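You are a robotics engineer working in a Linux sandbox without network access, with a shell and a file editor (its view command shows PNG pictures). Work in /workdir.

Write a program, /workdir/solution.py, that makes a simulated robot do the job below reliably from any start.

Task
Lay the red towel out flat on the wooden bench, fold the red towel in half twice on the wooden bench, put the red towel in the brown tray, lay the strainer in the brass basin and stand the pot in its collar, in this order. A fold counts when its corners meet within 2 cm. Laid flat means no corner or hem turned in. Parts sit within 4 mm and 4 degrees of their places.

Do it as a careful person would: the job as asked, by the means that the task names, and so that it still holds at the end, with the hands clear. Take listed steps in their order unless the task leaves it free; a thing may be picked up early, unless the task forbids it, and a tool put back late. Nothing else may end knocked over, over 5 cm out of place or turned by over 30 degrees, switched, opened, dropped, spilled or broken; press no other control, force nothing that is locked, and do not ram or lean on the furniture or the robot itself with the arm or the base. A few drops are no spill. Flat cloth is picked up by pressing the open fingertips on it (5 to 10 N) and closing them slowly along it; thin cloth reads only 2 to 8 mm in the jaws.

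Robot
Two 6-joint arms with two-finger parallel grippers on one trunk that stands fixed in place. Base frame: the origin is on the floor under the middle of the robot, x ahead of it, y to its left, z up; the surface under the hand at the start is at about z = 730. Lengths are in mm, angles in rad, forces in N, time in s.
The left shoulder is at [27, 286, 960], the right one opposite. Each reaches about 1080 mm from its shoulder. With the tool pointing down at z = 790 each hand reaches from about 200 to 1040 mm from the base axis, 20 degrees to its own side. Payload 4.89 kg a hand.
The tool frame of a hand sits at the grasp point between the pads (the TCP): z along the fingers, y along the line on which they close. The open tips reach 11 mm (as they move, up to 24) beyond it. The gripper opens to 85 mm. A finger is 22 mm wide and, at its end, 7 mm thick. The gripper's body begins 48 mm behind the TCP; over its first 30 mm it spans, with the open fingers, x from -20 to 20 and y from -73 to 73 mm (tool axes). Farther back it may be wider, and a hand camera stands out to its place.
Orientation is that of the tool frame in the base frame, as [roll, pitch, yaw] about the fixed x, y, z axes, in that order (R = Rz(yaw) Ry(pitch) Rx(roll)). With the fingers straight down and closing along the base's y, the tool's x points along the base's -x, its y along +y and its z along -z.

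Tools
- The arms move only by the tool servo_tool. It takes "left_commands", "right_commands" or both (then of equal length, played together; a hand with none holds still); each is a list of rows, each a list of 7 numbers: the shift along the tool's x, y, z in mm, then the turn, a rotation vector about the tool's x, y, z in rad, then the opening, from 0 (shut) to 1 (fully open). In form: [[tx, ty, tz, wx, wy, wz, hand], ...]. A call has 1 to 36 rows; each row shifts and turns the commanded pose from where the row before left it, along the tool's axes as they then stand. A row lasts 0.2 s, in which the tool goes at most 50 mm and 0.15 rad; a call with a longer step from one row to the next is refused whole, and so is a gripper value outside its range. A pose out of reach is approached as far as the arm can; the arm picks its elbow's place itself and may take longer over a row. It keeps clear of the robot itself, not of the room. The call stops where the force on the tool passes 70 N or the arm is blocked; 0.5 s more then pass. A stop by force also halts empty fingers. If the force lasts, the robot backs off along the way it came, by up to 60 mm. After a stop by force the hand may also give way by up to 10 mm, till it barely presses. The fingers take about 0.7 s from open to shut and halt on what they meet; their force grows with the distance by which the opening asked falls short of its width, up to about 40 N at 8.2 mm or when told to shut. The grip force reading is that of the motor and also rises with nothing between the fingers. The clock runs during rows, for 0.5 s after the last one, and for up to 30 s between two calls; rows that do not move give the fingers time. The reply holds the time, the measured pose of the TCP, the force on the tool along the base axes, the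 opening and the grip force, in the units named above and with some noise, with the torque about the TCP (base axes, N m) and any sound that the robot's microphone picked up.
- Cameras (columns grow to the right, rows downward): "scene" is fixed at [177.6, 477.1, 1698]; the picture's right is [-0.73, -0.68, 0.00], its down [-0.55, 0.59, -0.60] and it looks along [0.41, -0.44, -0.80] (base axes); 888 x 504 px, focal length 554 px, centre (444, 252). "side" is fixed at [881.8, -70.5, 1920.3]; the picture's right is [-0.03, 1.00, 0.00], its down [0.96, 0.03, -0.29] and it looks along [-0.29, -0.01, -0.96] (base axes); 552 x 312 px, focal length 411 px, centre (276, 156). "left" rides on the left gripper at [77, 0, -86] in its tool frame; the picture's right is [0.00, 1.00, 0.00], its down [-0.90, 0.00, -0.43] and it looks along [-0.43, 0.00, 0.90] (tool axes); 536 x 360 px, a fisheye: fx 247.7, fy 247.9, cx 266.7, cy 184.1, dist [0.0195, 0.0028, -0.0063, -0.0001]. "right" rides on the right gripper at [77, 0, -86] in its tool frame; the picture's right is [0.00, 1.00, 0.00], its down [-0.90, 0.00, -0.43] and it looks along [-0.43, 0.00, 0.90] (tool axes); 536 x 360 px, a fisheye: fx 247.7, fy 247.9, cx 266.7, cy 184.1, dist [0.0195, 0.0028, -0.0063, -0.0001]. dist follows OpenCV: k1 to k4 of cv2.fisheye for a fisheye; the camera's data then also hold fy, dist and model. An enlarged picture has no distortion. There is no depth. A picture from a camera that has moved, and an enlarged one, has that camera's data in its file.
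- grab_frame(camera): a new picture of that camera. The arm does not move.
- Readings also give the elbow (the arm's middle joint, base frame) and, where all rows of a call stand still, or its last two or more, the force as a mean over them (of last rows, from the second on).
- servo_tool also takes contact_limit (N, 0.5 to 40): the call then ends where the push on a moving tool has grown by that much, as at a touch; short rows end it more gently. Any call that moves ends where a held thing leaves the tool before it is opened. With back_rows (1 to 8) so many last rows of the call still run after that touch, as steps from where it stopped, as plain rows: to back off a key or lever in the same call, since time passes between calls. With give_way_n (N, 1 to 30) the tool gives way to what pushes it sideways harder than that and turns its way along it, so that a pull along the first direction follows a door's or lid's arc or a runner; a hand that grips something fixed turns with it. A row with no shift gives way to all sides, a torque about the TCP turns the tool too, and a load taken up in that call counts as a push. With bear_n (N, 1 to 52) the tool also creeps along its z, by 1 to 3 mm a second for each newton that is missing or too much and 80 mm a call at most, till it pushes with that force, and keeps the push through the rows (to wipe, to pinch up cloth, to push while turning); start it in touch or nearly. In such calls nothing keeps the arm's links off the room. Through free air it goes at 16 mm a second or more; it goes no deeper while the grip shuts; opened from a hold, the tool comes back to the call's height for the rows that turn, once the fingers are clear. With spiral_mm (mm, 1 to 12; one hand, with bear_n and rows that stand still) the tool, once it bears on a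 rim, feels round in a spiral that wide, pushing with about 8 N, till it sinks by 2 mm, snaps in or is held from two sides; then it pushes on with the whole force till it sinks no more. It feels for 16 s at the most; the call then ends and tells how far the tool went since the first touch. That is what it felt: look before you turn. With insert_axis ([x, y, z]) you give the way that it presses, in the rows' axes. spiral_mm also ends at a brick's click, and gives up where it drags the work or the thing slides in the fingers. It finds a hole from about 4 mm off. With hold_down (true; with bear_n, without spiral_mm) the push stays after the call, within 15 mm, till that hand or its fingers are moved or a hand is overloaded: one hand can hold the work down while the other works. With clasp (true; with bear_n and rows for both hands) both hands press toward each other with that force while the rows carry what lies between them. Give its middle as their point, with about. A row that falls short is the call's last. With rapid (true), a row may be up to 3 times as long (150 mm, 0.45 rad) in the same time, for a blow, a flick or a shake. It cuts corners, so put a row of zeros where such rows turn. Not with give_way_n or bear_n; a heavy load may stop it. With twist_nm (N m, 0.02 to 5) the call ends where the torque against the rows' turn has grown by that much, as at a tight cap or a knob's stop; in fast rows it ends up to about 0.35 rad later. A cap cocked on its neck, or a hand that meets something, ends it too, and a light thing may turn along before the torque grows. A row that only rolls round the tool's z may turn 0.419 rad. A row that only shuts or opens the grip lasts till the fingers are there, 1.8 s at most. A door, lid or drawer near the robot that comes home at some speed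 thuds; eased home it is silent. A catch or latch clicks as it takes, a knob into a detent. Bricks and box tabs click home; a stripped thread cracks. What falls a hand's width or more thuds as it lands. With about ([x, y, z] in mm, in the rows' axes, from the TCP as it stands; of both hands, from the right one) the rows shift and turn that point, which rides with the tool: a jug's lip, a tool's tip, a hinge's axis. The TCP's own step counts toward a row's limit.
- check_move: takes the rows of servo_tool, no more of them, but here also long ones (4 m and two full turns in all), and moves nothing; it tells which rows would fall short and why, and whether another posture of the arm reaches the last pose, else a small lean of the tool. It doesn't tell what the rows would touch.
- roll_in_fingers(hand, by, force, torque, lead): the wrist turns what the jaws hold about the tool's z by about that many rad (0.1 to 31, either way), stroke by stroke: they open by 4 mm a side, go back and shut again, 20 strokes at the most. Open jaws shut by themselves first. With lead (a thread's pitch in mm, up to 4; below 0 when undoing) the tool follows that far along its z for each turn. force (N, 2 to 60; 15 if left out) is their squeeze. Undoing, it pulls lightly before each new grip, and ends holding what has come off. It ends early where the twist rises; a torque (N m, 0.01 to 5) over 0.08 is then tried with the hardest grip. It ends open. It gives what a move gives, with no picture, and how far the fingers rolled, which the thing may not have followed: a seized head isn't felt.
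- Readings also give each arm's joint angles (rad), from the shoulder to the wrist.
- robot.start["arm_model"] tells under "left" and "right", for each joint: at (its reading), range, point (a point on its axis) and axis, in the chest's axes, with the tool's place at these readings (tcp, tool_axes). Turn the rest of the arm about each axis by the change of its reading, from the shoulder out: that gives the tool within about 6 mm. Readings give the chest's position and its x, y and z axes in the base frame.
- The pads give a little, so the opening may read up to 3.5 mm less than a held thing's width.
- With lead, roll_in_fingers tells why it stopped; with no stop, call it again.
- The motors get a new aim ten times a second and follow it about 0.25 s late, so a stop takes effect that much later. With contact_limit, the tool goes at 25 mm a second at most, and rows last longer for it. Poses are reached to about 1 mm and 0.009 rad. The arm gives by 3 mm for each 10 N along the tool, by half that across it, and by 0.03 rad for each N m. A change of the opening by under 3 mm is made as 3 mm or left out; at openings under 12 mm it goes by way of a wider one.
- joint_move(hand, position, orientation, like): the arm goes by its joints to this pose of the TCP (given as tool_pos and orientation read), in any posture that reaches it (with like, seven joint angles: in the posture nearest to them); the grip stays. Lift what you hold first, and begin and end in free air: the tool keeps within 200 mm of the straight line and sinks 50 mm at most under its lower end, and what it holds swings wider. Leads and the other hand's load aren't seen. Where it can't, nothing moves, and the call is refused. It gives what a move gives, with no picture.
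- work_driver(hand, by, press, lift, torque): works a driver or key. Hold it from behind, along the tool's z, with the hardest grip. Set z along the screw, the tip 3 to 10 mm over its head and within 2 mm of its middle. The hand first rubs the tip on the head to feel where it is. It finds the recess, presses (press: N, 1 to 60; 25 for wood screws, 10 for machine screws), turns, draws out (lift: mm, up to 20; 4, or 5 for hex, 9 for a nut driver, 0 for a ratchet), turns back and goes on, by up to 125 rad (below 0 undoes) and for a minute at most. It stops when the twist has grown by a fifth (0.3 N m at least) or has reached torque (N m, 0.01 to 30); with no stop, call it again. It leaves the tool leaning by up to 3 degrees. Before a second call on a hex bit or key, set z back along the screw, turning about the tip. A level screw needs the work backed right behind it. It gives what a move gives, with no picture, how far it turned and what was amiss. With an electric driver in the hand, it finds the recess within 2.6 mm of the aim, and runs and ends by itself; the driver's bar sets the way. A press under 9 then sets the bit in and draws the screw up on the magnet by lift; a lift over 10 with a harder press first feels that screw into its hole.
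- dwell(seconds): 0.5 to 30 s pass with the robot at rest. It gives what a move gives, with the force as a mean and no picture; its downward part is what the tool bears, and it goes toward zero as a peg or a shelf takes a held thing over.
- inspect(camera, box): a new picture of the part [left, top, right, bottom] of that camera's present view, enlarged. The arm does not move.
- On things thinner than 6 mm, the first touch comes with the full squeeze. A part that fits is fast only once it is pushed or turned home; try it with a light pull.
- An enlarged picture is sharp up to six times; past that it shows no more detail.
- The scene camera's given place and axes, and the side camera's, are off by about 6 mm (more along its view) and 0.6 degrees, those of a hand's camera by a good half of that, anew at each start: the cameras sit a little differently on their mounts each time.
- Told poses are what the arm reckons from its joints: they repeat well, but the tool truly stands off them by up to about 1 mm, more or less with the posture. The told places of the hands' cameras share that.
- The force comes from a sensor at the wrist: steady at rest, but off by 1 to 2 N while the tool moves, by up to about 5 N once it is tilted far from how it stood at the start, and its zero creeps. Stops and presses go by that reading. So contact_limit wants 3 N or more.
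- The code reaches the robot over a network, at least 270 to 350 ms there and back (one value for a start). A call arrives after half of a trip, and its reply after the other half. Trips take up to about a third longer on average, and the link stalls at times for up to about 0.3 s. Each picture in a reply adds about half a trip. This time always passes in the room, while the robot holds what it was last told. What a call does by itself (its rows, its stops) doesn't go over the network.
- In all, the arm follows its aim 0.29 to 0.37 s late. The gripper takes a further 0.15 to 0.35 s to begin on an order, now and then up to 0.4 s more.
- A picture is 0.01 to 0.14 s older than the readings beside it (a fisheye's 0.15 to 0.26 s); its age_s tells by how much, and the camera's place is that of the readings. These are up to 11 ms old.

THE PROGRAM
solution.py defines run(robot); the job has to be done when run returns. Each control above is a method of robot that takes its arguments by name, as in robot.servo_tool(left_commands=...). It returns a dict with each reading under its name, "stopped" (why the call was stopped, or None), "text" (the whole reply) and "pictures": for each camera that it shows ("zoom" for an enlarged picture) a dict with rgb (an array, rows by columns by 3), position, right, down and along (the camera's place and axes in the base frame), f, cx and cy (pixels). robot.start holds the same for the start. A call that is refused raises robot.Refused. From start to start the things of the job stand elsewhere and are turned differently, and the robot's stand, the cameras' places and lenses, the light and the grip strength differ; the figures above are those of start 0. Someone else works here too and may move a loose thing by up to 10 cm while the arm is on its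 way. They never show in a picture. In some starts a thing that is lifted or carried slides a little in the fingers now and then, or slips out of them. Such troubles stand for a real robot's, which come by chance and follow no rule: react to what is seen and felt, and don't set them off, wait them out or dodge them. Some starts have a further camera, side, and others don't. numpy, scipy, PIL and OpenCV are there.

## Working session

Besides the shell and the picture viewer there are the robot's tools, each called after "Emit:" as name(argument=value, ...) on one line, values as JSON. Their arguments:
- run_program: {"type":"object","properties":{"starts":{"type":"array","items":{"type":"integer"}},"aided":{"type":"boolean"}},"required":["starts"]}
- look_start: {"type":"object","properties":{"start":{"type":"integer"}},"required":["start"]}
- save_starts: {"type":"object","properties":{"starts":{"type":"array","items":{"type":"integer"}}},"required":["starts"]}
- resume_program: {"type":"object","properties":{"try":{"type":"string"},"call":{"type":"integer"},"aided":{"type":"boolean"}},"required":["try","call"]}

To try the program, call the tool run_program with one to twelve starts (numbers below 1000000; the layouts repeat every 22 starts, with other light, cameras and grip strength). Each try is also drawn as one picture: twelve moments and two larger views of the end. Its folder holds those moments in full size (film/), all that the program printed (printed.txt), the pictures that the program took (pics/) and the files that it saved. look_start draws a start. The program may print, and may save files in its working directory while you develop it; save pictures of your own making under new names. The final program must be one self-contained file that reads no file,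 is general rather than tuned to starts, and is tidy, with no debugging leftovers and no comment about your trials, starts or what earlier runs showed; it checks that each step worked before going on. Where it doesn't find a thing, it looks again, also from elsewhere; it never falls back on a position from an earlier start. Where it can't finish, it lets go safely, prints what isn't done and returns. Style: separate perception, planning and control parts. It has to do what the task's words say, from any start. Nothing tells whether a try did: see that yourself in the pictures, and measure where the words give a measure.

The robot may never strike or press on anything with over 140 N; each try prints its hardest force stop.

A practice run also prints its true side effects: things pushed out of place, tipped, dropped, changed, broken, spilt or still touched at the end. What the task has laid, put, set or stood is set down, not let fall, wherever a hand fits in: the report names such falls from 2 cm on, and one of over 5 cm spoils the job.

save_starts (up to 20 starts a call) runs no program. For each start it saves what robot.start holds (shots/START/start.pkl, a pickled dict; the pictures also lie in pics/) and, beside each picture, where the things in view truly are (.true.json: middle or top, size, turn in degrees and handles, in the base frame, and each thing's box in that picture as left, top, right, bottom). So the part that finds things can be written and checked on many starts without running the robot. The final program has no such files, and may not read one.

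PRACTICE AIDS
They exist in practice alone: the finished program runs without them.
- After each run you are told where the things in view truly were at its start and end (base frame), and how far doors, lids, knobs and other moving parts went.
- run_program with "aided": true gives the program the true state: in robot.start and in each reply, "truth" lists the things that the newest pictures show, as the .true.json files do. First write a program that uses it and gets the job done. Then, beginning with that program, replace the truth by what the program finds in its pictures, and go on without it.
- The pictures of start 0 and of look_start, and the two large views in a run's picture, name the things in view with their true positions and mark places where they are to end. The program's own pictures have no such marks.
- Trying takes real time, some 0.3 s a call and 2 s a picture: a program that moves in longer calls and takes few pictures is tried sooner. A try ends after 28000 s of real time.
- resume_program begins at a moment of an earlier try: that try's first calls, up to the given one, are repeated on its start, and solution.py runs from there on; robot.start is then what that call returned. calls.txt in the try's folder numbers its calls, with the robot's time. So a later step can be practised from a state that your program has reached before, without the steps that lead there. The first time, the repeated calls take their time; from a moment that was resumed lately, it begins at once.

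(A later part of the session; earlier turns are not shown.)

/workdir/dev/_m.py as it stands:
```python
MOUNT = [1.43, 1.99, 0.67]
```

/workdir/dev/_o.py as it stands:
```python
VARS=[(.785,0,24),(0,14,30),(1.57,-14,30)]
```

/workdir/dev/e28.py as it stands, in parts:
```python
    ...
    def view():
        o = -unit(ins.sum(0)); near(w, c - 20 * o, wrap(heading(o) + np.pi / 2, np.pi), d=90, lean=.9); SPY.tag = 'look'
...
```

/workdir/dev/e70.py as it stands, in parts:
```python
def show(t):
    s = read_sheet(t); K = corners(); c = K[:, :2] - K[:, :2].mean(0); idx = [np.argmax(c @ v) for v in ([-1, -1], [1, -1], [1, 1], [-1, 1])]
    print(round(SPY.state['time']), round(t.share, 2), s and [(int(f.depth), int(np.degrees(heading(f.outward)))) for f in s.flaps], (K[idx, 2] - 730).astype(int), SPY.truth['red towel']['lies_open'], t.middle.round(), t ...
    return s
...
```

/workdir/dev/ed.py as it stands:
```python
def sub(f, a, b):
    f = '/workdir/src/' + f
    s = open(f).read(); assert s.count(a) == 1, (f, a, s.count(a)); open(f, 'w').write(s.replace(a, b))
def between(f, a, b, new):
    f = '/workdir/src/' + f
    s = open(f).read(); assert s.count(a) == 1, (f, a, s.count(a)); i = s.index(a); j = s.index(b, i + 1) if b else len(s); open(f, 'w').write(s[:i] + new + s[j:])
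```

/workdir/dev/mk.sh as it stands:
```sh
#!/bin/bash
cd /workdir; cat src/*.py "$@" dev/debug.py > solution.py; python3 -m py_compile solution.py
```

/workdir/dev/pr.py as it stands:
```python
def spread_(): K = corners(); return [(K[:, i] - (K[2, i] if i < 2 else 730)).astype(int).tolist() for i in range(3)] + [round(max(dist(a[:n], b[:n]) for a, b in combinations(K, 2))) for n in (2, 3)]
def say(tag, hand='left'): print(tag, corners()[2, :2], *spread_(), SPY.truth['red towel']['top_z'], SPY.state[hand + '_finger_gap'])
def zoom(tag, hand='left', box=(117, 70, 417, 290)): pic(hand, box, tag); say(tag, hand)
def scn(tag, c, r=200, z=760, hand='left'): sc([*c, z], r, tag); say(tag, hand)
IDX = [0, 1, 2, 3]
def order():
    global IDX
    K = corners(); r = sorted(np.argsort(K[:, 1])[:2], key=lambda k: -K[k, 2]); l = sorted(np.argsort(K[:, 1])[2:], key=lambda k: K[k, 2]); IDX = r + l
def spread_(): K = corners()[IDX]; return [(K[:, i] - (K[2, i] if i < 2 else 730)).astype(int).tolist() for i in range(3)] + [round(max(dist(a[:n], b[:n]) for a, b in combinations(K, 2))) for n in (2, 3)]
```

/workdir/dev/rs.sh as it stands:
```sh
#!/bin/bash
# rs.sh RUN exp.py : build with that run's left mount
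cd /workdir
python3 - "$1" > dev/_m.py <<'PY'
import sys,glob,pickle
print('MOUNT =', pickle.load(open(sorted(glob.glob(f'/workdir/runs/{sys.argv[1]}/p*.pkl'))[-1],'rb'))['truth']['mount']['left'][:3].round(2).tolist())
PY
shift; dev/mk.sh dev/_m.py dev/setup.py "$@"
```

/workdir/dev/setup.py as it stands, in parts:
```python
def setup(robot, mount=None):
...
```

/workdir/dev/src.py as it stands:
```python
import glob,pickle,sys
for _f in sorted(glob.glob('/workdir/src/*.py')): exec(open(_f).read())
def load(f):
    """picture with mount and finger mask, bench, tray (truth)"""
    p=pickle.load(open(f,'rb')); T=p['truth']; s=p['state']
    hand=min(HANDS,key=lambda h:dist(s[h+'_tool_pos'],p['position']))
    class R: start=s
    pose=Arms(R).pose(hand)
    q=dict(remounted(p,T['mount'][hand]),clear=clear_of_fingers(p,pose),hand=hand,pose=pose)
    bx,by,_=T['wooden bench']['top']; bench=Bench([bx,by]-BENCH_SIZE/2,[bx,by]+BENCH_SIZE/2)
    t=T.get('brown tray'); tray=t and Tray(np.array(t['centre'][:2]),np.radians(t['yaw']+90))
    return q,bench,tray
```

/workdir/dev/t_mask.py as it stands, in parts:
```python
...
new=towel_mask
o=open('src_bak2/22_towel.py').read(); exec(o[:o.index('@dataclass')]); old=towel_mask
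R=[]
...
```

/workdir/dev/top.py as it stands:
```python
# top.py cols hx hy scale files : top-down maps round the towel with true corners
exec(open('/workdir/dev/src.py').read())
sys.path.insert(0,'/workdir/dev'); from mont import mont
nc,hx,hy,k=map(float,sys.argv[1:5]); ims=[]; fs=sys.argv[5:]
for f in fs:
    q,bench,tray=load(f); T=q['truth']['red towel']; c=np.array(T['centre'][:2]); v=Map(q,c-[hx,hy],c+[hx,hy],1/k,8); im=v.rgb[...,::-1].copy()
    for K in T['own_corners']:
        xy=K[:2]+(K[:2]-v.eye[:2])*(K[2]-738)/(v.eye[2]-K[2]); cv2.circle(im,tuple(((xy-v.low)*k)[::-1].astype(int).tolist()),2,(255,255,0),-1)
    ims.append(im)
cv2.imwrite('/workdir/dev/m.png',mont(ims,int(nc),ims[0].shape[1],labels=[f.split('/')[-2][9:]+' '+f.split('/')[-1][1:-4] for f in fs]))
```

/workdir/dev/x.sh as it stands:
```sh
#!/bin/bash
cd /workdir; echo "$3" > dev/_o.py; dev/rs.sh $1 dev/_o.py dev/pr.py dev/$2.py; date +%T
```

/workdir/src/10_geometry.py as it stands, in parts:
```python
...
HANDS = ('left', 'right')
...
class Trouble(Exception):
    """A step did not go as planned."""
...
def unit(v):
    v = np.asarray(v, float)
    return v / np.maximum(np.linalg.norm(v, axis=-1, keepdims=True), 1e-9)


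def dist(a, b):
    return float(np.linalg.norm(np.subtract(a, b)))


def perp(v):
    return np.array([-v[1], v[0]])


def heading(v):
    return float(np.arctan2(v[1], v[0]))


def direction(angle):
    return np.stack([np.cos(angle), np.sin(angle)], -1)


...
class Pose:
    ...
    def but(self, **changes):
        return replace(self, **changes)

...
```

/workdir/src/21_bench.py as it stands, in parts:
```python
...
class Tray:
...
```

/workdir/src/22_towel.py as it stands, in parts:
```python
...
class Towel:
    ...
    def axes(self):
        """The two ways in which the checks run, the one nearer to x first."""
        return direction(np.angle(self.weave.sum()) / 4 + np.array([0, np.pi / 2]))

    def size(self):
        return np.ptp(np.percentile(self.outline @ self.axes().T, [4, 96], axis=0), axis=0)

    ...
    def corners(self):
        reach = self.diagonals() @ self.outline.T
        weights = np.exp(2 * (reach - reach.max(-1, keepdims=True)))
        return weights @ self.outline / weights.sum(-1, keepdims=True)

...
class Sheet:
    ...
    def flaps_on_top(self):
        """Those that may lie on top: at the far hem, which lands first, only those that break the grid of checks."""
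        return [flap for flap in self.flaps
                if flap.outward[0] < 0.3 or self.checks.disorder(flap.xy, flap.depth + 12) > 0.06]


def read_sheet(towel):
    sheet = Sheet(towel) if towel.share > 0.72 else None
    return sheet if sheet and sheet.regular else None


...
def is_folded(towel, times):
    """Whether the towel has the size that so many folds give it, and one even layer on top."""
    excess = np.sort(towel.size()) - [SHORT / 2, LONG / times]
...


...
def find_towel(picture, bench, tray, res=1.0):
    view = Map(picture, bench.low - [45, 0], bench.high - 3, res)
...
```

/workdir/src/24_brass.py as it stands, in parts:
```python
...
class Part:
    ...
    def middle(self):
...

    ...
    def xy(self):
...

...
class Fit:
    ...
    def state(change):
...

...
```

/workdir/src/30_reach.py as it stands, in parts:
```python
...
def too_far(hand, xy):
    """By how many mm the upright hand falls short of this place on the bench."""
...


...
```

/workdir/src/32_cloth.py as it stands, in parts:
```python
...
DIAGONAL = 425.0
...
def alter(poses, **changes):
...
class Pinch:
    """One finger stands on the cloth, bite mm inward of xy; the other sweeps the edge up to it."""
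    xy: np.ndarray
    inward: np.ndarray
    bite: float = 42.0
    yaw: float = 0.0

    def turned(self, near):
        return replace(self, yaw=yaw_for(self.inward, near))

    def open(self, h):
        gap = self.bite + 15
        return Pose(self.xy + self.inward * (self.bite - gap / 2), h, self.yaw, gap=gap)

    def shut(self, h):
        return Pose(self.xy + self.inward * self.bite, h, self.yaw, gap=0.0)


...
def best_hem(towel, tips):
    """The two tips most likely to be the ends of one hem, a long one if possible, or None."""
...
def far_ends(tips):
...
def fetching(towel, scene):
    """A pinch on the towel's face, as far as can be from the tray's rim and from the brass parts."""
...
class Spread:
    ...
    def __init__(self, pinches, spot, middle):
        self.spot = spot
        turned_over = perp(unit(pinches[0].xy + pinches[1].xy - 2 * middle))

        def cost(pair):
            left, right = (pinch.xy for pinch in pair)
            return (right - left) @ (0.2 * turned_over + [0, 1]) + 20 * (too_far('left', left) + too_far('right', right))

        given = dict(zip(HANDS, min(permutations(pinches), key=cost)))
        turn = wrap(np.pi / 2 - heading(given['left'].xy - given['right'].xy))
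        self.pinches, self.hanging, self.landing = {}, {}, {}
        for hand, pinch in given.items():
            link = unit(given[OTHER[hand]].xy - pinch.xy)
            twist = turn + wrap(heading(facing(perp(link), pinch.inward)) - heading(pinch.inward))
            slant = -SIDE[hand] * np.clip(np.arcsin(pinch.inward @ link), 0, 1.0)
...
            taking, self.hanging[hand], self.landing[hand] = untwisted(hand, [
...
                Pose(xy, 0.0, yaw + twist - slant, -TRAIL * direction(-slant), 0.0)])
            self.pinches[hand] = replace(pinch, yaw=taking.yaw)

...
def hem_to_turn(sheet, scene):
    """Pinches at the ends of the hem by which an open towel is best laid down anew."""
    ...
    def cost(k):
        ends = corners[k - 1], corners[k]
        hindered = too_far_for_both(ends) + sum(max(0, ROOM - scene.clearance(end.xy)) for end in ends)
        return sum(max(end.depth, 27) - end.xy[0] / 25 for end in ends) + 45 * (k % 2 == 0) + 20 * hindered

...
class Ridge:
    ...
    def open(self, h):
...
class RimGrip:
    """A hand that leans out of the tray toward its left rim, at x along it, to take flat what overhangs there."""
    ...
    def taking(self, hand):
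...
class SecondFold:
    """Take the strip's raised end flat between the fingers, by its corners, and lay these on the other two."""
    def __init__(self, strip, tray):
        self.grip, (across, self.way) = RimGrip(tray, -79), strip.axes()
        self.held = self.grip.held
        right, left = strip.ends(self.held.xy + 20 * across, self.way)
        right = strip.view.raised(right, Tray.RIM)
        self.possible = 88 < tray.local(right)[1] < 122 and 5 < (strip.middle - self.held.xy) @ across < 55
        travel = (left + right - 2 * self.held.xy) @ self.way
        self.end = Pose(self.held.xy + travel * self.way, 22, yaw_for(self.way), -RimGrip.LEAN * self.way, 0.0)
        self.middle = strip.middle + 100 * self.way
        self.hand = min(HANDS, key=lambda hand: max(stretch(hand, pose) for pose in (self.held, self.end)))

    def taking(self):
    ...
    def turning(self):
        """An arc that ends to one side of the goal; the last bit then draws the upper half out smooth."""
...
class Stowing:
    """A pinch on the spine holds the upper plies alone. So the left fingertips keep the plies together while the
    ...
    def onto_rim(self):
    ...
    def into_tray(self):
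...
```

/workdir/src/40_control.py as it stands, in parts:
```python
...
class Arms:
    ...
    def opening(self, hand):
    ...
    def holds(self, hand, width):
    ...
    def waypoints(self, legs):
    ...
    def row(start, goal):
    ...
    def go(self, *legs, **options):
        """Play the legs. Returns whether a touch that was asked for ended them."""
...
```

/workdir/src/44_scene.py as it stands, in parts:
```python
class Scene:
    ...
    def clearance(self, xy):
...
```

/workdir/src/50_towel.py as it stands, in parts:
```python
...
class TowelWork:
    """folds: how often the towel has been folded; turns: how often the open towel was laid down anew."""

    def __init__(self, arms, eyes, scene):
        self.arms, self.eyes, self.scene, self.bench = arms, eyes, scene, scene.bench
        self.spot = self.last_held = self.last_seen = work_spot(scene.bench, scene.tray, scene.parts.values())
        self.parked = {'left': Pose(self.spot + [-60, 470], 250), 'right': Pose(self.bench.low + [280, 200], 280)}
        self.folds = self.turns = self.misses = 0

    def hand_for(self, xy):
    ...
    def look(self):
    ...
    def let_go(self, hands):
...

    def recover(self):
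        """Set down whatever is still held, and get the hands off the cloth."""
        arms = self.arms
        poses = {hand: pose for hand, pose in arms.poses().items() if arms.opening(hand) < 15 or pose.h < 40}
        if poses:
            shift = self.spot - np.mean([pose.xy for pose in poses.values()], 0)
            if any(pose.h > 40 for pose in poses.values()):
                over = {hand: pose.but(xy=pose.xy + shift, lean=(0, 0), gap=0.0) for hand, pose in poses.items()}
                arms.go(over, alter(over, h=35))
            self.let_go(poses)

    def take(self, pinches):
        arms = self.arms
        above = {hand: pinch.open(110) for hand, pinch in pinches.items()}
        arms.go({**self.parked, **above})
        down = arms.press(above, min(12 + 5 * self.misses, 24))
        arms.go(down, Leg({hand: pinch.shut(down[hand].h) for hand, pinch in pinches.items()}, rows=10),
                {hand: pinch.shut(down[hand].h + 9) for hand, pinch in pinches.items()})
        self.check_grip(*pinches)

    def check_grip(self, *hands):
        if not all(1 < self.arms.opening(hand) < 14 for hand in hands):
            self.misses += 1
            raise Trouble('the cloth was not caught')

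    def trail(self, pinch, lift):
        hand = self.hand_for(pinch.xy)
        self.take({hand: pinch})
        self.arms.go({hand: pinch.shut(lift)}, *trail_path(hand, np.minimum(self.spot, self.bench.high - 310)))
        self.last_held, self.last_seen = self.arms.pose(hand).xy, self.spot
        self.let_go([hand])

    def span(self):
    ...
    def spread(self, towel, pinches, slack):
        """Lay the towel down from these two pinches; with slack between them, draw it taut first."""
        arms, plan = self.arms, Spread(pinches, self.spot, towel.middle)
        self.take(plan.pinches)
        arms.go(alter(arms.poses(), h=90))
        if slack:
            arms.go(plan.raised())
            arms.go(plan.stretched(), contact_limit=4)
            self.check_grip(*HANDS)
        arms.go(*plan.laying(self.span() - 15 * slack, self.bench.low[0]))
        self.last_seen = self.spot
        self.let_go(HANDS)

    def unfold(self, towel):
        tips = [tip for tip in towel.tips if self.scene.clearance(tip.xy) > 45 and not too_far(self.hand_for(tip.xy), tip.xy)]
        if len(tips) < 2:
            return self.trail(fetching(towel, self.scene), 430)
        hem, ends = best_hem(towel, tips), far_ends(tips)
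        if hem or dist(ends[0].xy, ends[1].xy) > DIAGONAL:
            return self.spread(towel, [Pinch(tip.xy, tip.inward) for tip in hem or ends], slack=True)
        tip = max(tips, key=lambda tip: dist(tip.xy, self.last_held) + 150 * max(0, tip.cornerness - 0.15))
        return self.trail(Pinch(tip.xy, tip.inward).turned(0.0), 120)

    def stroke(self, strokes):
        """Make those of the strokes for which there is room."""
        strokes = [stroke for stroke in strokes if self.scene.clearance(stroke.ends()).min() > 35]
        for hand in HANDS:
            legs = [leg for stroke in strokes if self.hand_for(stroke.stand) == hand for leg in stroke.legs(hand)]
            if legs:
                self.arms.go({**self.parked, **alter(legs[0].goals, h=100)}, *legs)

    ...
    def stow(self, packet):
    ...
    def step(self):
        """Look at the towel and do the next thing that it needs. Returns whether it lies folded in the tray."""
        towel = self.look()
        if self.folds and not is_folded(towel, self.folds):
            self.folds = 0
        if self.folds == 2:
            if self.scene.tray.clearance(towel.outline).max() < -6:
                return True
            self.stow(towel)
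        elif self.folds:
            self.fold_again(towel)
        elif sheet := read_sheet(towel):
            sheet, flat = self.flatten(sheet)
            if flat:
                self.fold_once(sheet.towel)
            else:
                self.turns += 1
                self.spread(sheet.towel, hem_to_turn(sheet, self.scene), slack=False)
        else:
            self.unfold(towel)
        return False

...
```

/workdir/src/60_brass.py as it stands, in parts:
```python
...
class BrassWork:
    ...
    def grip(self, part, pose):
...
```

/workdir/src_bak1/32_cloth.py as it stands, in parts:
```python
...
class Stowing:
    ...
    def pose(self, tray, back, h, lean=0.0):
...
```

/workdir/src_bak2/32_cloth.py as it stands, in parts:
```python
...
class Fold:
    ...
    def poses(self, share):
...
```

View /workdir/dev/m.png

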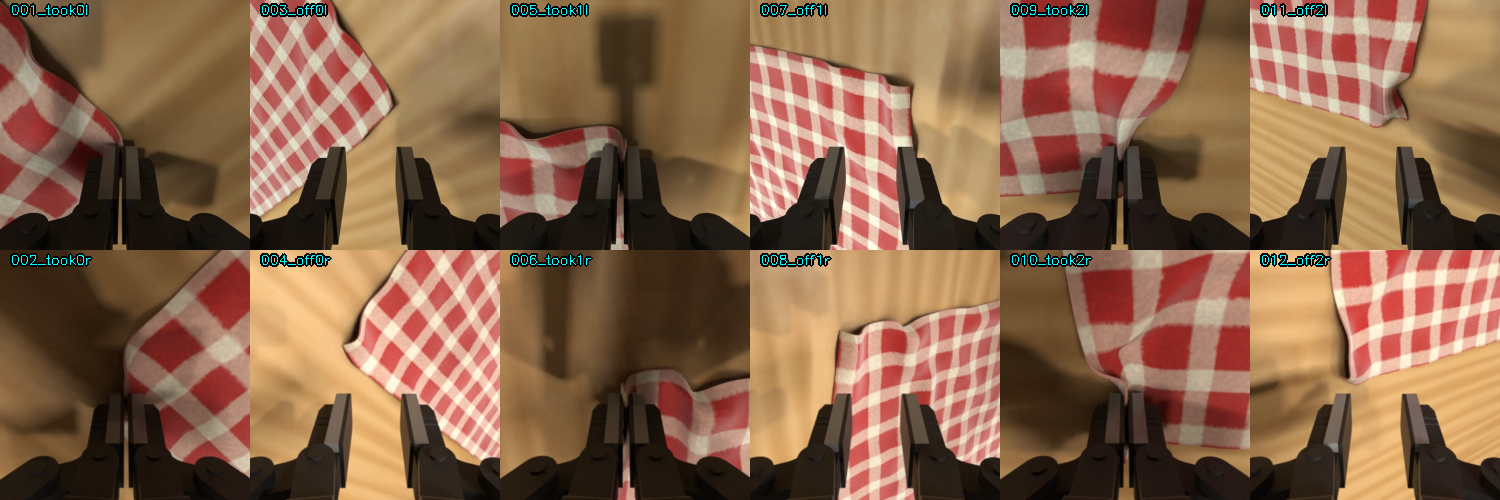

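```bash
cd /workdir && cat > dev/e72.py <<'EOF'
def show(t):
    s = read_sheet(t); K = corners(); c = K[:, :2] - K[:, :2].mean(0); idx = [np.argmax(c @ v) for v in ([-1, -1], [1, -1], [1, 1], [-1, 1])]
    print(round(SPY.state['time']), round(t.share, 2), s and [(int(f.depth), int(np.degrees(heading(f.outward)))) for f in s.flaps], (K[idx, 2] - 730).astype(int), SPY.truth['red towel']['lies_open'], t.middle.round(), t.size().round())
    return s
def run(robot):
    w = setup(robot, MOUNT); a = w.arms; t = w.look(); s = show(t)
    cg = w.check_grip
    def check(*h): print('  gaps', [a.opening(k) for k in h], corners()[:, 2] - 730, end=' '); cg(*h)
    w.check_grip = check
    for b in BITES:
        try: w.spread(t, [replace(p, bite=b) for p in hem_to_turn(s, w.scene)], slack=False) if s else w.unfold(t)
        except Trouble as e: print(str(e)[:80]); w.recover()
        t = w.look(); s = show(t)
        if not s: break
EOF
dev/x.sh 084_start163 e72 "BITES=[24,24,24]"
```

```text
14:35:33
```

Emit:
resume_program(try="084_start163", call=85, aided=true)

```text
start 163: the program ran to its end; ended at 357 s after 32 calls; force stops 0; side effects: none; picture: runs/113_start163/film.png
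truly, at the start (base frame, mm): red towel middle [589.0, 153.0, 752.0], its own corners [[663.0, 59.0, 731.0], [564.0, 172.0, 733.0], [507.0, 108.0, 731.0], [686.0, 178.0, 731.0]], 20% lying open; wooden bench top [728.0, -270.0, 730.0], turned 90.0 degrees; towel tray top [451.0, -518.0, 735.0], turned -92.0 degrees; brass basin middle [705.0, -394.0, 755.0], turned -30.0 degrees; brass strainer middle [690.0, -613.0, 744.0], turned -91.0 degrees; brass water pot middle [826.0, -633.0, 783.0], turned -2.0 degrees; reed mat middle [728.0, -535.0, 732.0], turned -90.0 degrees; brown tray middle [451.0, -518.0, 741.0], turned -92.0 degrees
truly, at the end (base frame, mm): red towel middle [566.0, 46.0, 732.0], its own corners [[428.0, 254.0, 737.0], [429.0, -155.0, 731.0], [708.0, -154.0, 731.0], [712.0, 237.0, 740.0]], 96% lying open; wooden bench top [728.0, -270.0, 730.0], turned 90.0 degrees; towel tray top [451.0, -518.0, 735.0], turned -92.0 degrees; brass basin middle [705.0, -394.0, 755.0], turned -30.0 degrees; brass strainer middle [690.0, -613.0, 744.0], turned -91.0 degrees; brass water pot middle [826.0, -633.0, 783.0], turned -2.0 degrees; reed mat middle [728.0, -535.0, 732.0], turned -90.0 degrees; brown tray middle [451.0, -518.0, 741.0], turned -92.0 degrees
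265 1.01 [] [1 1 3 7] 1.0 [560.  27.] [296. 415.]
  gaps [1.3, 1.6] [ 8.  1.  6. 12.] 296 0.99 [] [1 1 6 6] 0.97 [554.  33.] [299. 410.]
  gaps [2.1, 2.1] [ 7.  1.  6. 12.] 326 0.98 [] [ 1  1 11  7] 0.97 [560.  42.] [299. 409.]
  gaps [2.1, 1.6] [ 7.  1.  6. 20.] 356 0.98 [] [ 1  1 10  7] 0.96 [564.  48.] [299. 408.]
```

```bash
cd /workdir; R=$(ls -td runs/*/ | head -1); python3 dev/top.py 2 200 270 1.2 $R/p*.pkl
```

```text
(no output)
```

View /workdir/dev/m.png

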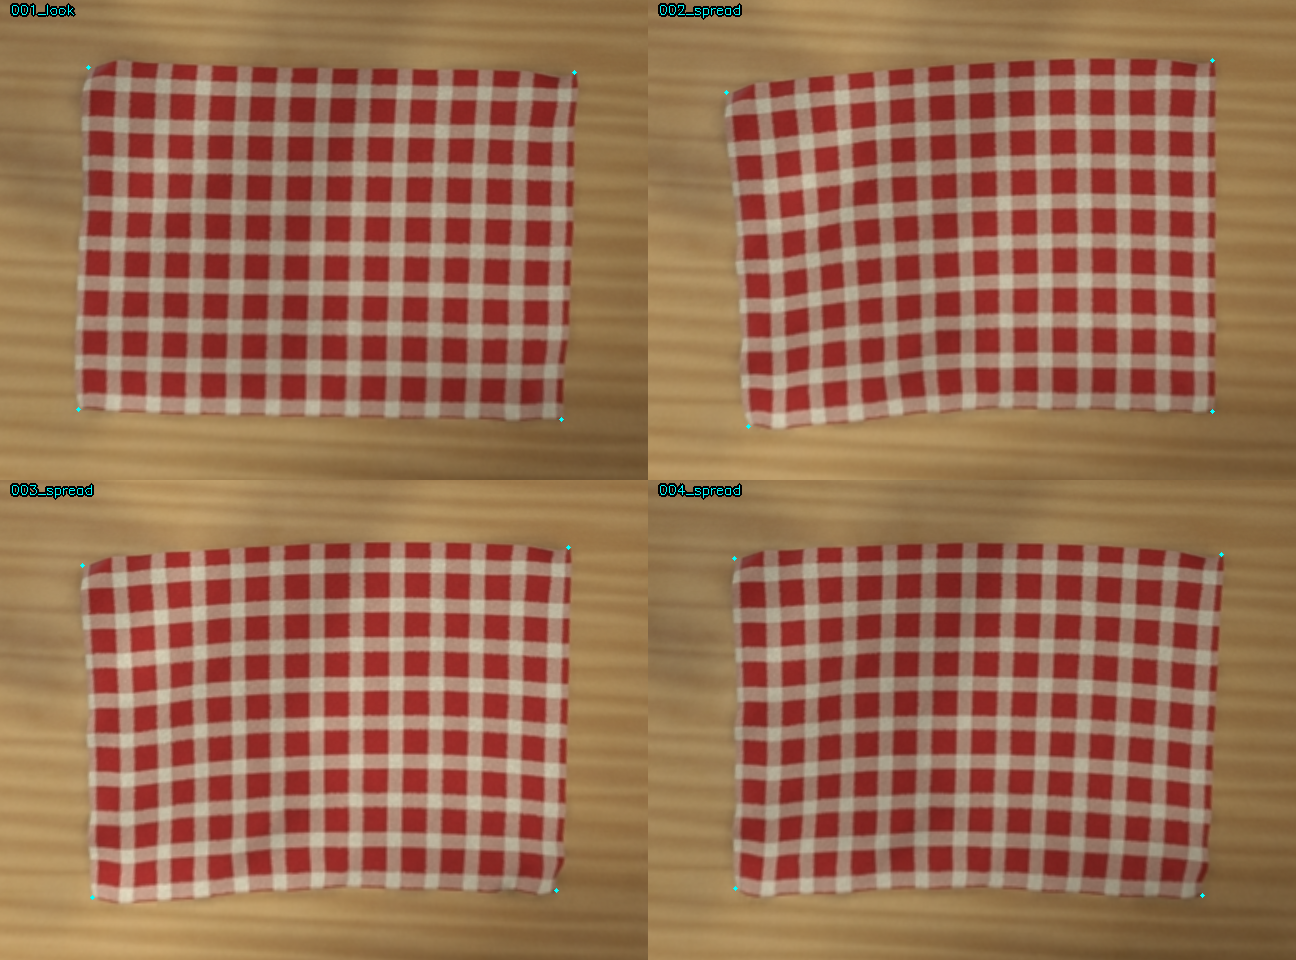

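```bash
cd /workdir && python3 dev/top.py 5 230 300 0.6 $(ls runs/097_start183/p*.pkl | sed -n '10,22p') && grep -n "Pinch(" src/*.py
```

```text
src/32_cloth.py:86:    return Pinch(places[np.argmax(np.minimum(room, 70) - places[:, 0] / 100)] - [12, 0], np.array([1.0, 0.0])).turned(-0.5)
src/32_cloth.py:188:    return [Pinch(end.xy, unit(unit(np.sign(sheet.axes @ (sheet.towel.middle - end.xy)) @ sheet.axes) - 0.3 * end.outward))
src/32_cloth.py:296:        self.pinch, self.grip = Pinch(spine, way, 34.0).turned(0.0), RimGrip(tray, -5)
src/50_towel.py:94:            return self.spread(towel, [Pinch(tip.xy, tip.inward) for tip in hem or ends], slack=True)
src/50_towel.py:96:        return self.trail(Pinch(tip.xy, tip.inward).turned(0.0), 120)
```

View /workdir/dev/m.png

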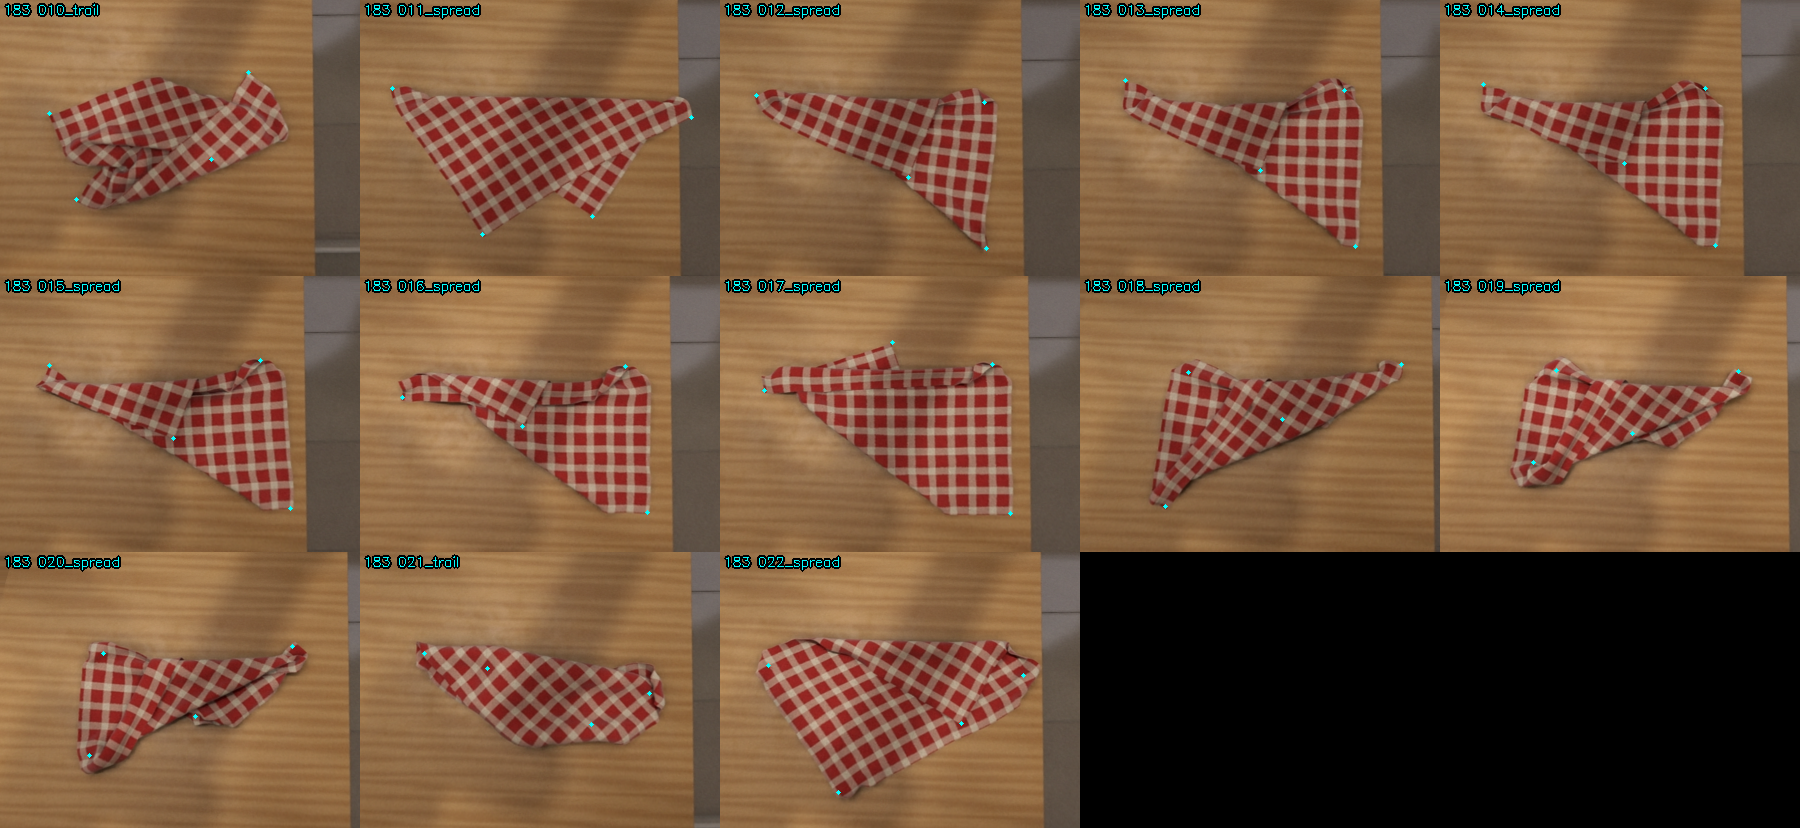

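```bash
cd /workdir && cat > /tmp/edit5.py <<'EOF'
exec(open('/workdir/dev/ed.py').read())
sub('32_cloth.py', '''    """One finger stands on the cloth, bite mm inward of xy; the other sweeps the edge up to it."""
    xy: np.ndarray
    inward: np.ndarray
    bite: float = 42.0
''', '''    """One finger stands on the cloth, bite mm inward of xy; the other sweeps the edge up to it.
    A small bite stands a corner up between the fingers; a large one doubles it over and creases it."""
    xy: np.ndarray
    inward: np.ndarray
    bite: float = 24.0
''')
sub('32_cloth.py', "np.array([1.0, 0.0])).turned(-0.5)", "direction(0.0), 42.0).turned(-0.5)")
sub('32_cloth.py', "(0.2 * turned_over + [0, 1])", "([0, 1] - 0.2 * along)")
sub('32_cloth.py', "turned_over = perp(", "along = perp(")
sub('32_cloth.py', "return sum(max(end.depth, 27) - end.xy[0] / 25 for end in ends)", "return sum(3 * max(end.depth, 10) + end.xy[0] / 100 for end in ends)")
sub('22_towel.py', "at the far hem, which lands first, only those", "at the far hem, by which it was held, only those")
sub('32_cloth.py', '''        self.grip, (across, self.way) = RimGrip(tray, -79), strip.axes()
        self.held = self.grip.held
        right, left = strip.ends(self.held.xy + 20 * across, self.way)
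        right = strip.view.raised(right, Tray.RIM)
''', '''        self.grip, (across, along) = RimGrip(tray, -79), strip.axes()
        self.held, self.way = self.grip.held, unit(along - 0.013 * across)
        right, left = strip.ends(self.held.xy + 20 * across, along)
        right = strip.view.raised(right, Tray.RIM)
''')
between('50_towel.py', "    def recover(self):", "    def take(self", '''    def recover(self):
        """Set down on the work spot whatever is still held, and get the hands off the cloth."""
        arms = self.arms
        shut = arms.poses([hand for hand in HANDS if not arms.holds(hand, 15)])
        if any(arms.opening(hand) > 0.6 and pose.h > 20 for hand, pose in shut.items()):
            shift = self.spot - np.mean([pose.xy for pose in shut.values()], 0)
            raised = {hand: pose.but(h=max(pose.h, 280), gap=0.0) for hand, pose in shut.items()}
            over = {hand: pose.but(xy=pose.xy + shift) for hand, pose in raised.items()}
            arms.go({**self.parked, **raised}, over, alter(over, h=35))
            self.last_seen = self.spot
        low = [hand for hand, pose in arms.poses().items() if hand in shut or pose.h < 60]
        if low:
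            self.let_go(low)

''')
sub('50_towel.py', "if not all(1 < self.arms.opening(hand) < 14", "if not all(0.6 < self.arms.opening(hand) < 14")
sub('50_towel.py', "self.span() - 15 * slack", "self.span() + (-10 if slack else 12)")
between('50_towel.py', "    def unfold(self, towel):", "    def stroke(self", '''    def unfold(self, towel):
        tips = [tip for tip in towel.tips if self.scene.clearance(tip.xy) > 45 and not too_far(self.hand_for(tip.xy), tip.xy)]
        if len(tips) < 2 or self.misses > 2:
            return self.trail(fetching(towel, self.scene), 430)
        pinches = {tip: Pinch(tip.xy, tip.inward, 24.0 + 9 * self.misses) for tip in tips}
        hem, ends = best_hem(towel, tips), far_ends(tips)
        if self.spreads < 3 and (hem or dist(ends[0].xy, ends[1].xy) > DIAGONAL):
            self.spreads += 1
            return self.spread(towel, [pinches[tip] for tip in hem or ends], slack=True)
        tip = max(tips, key=lambda tip: dist(tip.xy, self.last_held) + 150 * max(0, tip.cornerness - 0.15))
        return self.trail(pinches[tip].turned(0.0), 120)

''')
sub('50_towel.py', "self.last_held, self.last_seen = self.arms.pose(hand).xy, self.spot", "self.last_held, self.last_seen, self.spreads = self.arms.pose(hand).xy, self.spot, 0")
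sub('50_towel.py', '''self.bench.low[0]))
        self.last_seen = self.spot''', '''self.bench.low[0]))
        self.last_held, self.last_seen = self.spot + [150, 0], self.spot''')
sub('50_towel.py', "self.folds = self.turns = self.misses = 0", "self.folds = self.turns = self.spreads = self.misses = 0")
sub('50_towel.py', '''    """folds: how often the towel has been folded; turns: how often the open towel was laid down anew."""''', '''    """folds: how often the towel has been folded; turns: how often the open towel was laid down anew;
    spreads: tries to open it since it last hung from one hand; misses: grips in a row that caught nothing."""''')
sub('50_towel.py', '''            raise Trouble('the cloth was not caught')
''', '''            raise Trouble('the cloth was not caught')
        self.misses = 0
''')
sub('50_towel.py', '''            if self.scene.tray.clearance(towel.outline).max() < -6:
                return True
            self.stow(towel)
''', '''            clearance = self.scene.tray.clearance(towel.outline)
            if clearance.max() < 0:
                return True
            if clearance.min() > 40:
                self.stow(towel)
            else:
                self.folds = 0
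''')
EOF
python3 /tmp/edit5.py; cat > dev/lim.py <<'EOF'
_step = TowelWork.step
def _limited(self):
    if getattr(self, 'stowed', 0):
        SPY.tag = 'end'; is_folded(self.look(), 2); raise RuntimeError('done')
    if SPY.state['time'] > TMAX and not self.folds: raise RuntimeError('time')
    return _step(self)
TowelWork.step = _limited
_stow = TowelWork.stow
def _stowing(self, p): _stow(self, p); self.stowed = 1
TowelWork.stow = _stowing
TMAX = 400
EOF
dev/mk.sh dev/lim.py; sed -n '/^class Spread/,/^@dataclass/p' src/32_cloth.py
```

```text
class Spread:
    """Hang the towel between both hands before the bench, and draw it up over the edge, which wipes it smooth."""

    def __init__(self, pinches, spot, middle):
        self.spot = spot
        along = perp(unit(pinches[0].xy + pinches[1].xy - 2 * middle))

        def cost(pair):
            left, right = (pinch.xy for pinch in pair)
            return (right - left) @ ([0, 1] - 0.2 * along) + 20 * (too_far('left', left) + too_far('right', right))

        given = dict(zip(HANDS, min(permutations(pinches), key=cost)))
        turn = wrap(np.pi / 2 - heading(given['left'].xy - given['right'].xy))
        self.pinches, self.hanging, self.landing = {}, {}, {}
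        for hand, pinch in given.items():
            link = unit(given[OTHER[hand]].xy - pinch.xy)
            twist = turn + wrap(heading(facing(perp(link), pinch.inward)) - heading(pinch.inward))
            slant = -SIDE[hand] * np.clip(np.arcsin(pinch.inward @ link), 0, 1.0)
            yaw, xy = yaw_for(pinch.inward), spot + [120, 170 * SIDE[hand]]
            taking, self.hanging[hand], self.landing[hand] = untwisted(hand, [
                Pose(pinch.xy, 0.0, yaw), Pose(xy - [350, 0], 330, yaw + twist, (0.0, 0.8 * slant), 0.0),
                Pose(xy, 0.0, yaw + twist - slant, -TRAIL * direction(-slant), 0.0)])
            self.pinches[hand] = replace(pinch, yaw=taking.yaw)

    def both(self, poses, x, h, span):
        return {hand: pose.but(xy=np.array([x, self.spot[1] + SIDE[hand] * span / 2]), h=h) for hand, pose in poses.items()}

    def raised(self):
        span = dist(*(pinch.shut(0).xy for pinch in self.pinches.values()))
        return Leg(self.both(self.hanging, self.spot[0] - 60, 340, max(span - 30, 200)))

    def stretched(self):
        return Leg(self.both(self.hanging, self.spot[0] - 60, 340, 525), step=4)

    def laying(self, span, edge):
        drop = np.clip(LONG * SHORT / (span + 55) - 30, 260, 385)
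        end = max(self.spot[0] + drop / 2 - 15, edge + drop + 50)

        def at(x, h, lean):
            return self.both({hand: pose.tipped((-lean, 0.0)) for hand, pose in self.hanging.items()}, x, h, span)

        return [Leg(at(self.spot[0] - 100, drop + 30, 0.0)), Leg(at(edge - 45, drop + 30, 0.3), step=35),
                Leg(at(edge - 45, drop + 30, 0.3), rows=2), Leg(at(edge - 45, 75, 0.3)), Leg(at(edge + 40, 35, TRAIL), step=20),
                Leg(at(end - 30, 28, TRAIL), step=30), Leg(self.both(self.landing, end, 10, span), step=20)]


@dataclass
```

```bash
cd /workdir && python3 - <<'EOF'
exec(open('/workdir/dev/ed.py').read())
sub('32_cloth.py', "([0, 1] - 0.2 * along)", "(0.2 * turned_over + [0, 1])")
sub('32_cloth.py', "along = perp(unit(pinches[0].xy + pinches[1].xy - 2 * middle))", "turned_over = perp(unit(2 * middle - pinches[0].xy - pinches[1].xy))")
EOF
dev/mk.sh dev/lim.py; cat > /tmp/dry.py <<'EOF'
exec(open('/workdir/dev/src.py').read())
for l in open('/workdir/dev/folded.txt'):
    n,f=l.split()
    if 'fold_again' in f or n=='1':
        q,b,tr=load(f); t=find_towel(q,b,tr)
        class R: start=q['state']
        a=Arms(R,b)
        if n=='1': p=SecondFold(t,tr); w=a.waypoints(p.taking()+p.turning())
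        else: p=Stowing(t,tr); w=a.waypoints(p.onto_rim()+p.into_tray()); print(tr.clearance(t.outline).min().round(), round(dist(p.raised.xy,p.pressing.xy)), end=' ')
        r=np.array([a.row(u,v) for ps in w.values() for u,v in zip(ps,ps[1:])]); print(n,len(r),np.linalg.norm(r[:,:3],axis=1).max().round(),np.linalg.norm(r[:,3:6],axis=1).max().round(3),end=' | ')
EOF
python3 /tmp/dry.py; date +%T
```

```text
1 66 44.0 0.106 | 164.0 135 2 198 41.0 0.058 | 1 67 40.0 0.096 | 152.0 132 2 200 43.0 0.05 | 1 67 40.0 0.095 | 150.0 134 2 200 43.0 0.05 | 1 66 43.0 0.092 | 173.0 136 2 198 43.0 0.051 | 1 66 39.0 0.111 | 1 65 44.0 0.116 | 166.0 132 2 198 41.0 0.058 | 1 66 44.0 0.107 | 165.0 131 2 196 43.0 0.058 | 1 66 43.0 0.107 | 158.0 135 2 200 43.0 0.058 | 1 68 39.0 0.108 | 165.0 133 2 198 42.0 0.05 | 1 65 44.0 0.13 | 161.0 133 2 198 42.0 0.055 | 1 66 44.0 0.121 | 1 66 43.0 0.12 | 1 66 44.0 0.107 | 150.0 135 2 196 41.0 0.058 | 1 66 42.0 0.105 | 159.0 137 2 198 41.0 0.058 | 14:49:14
```

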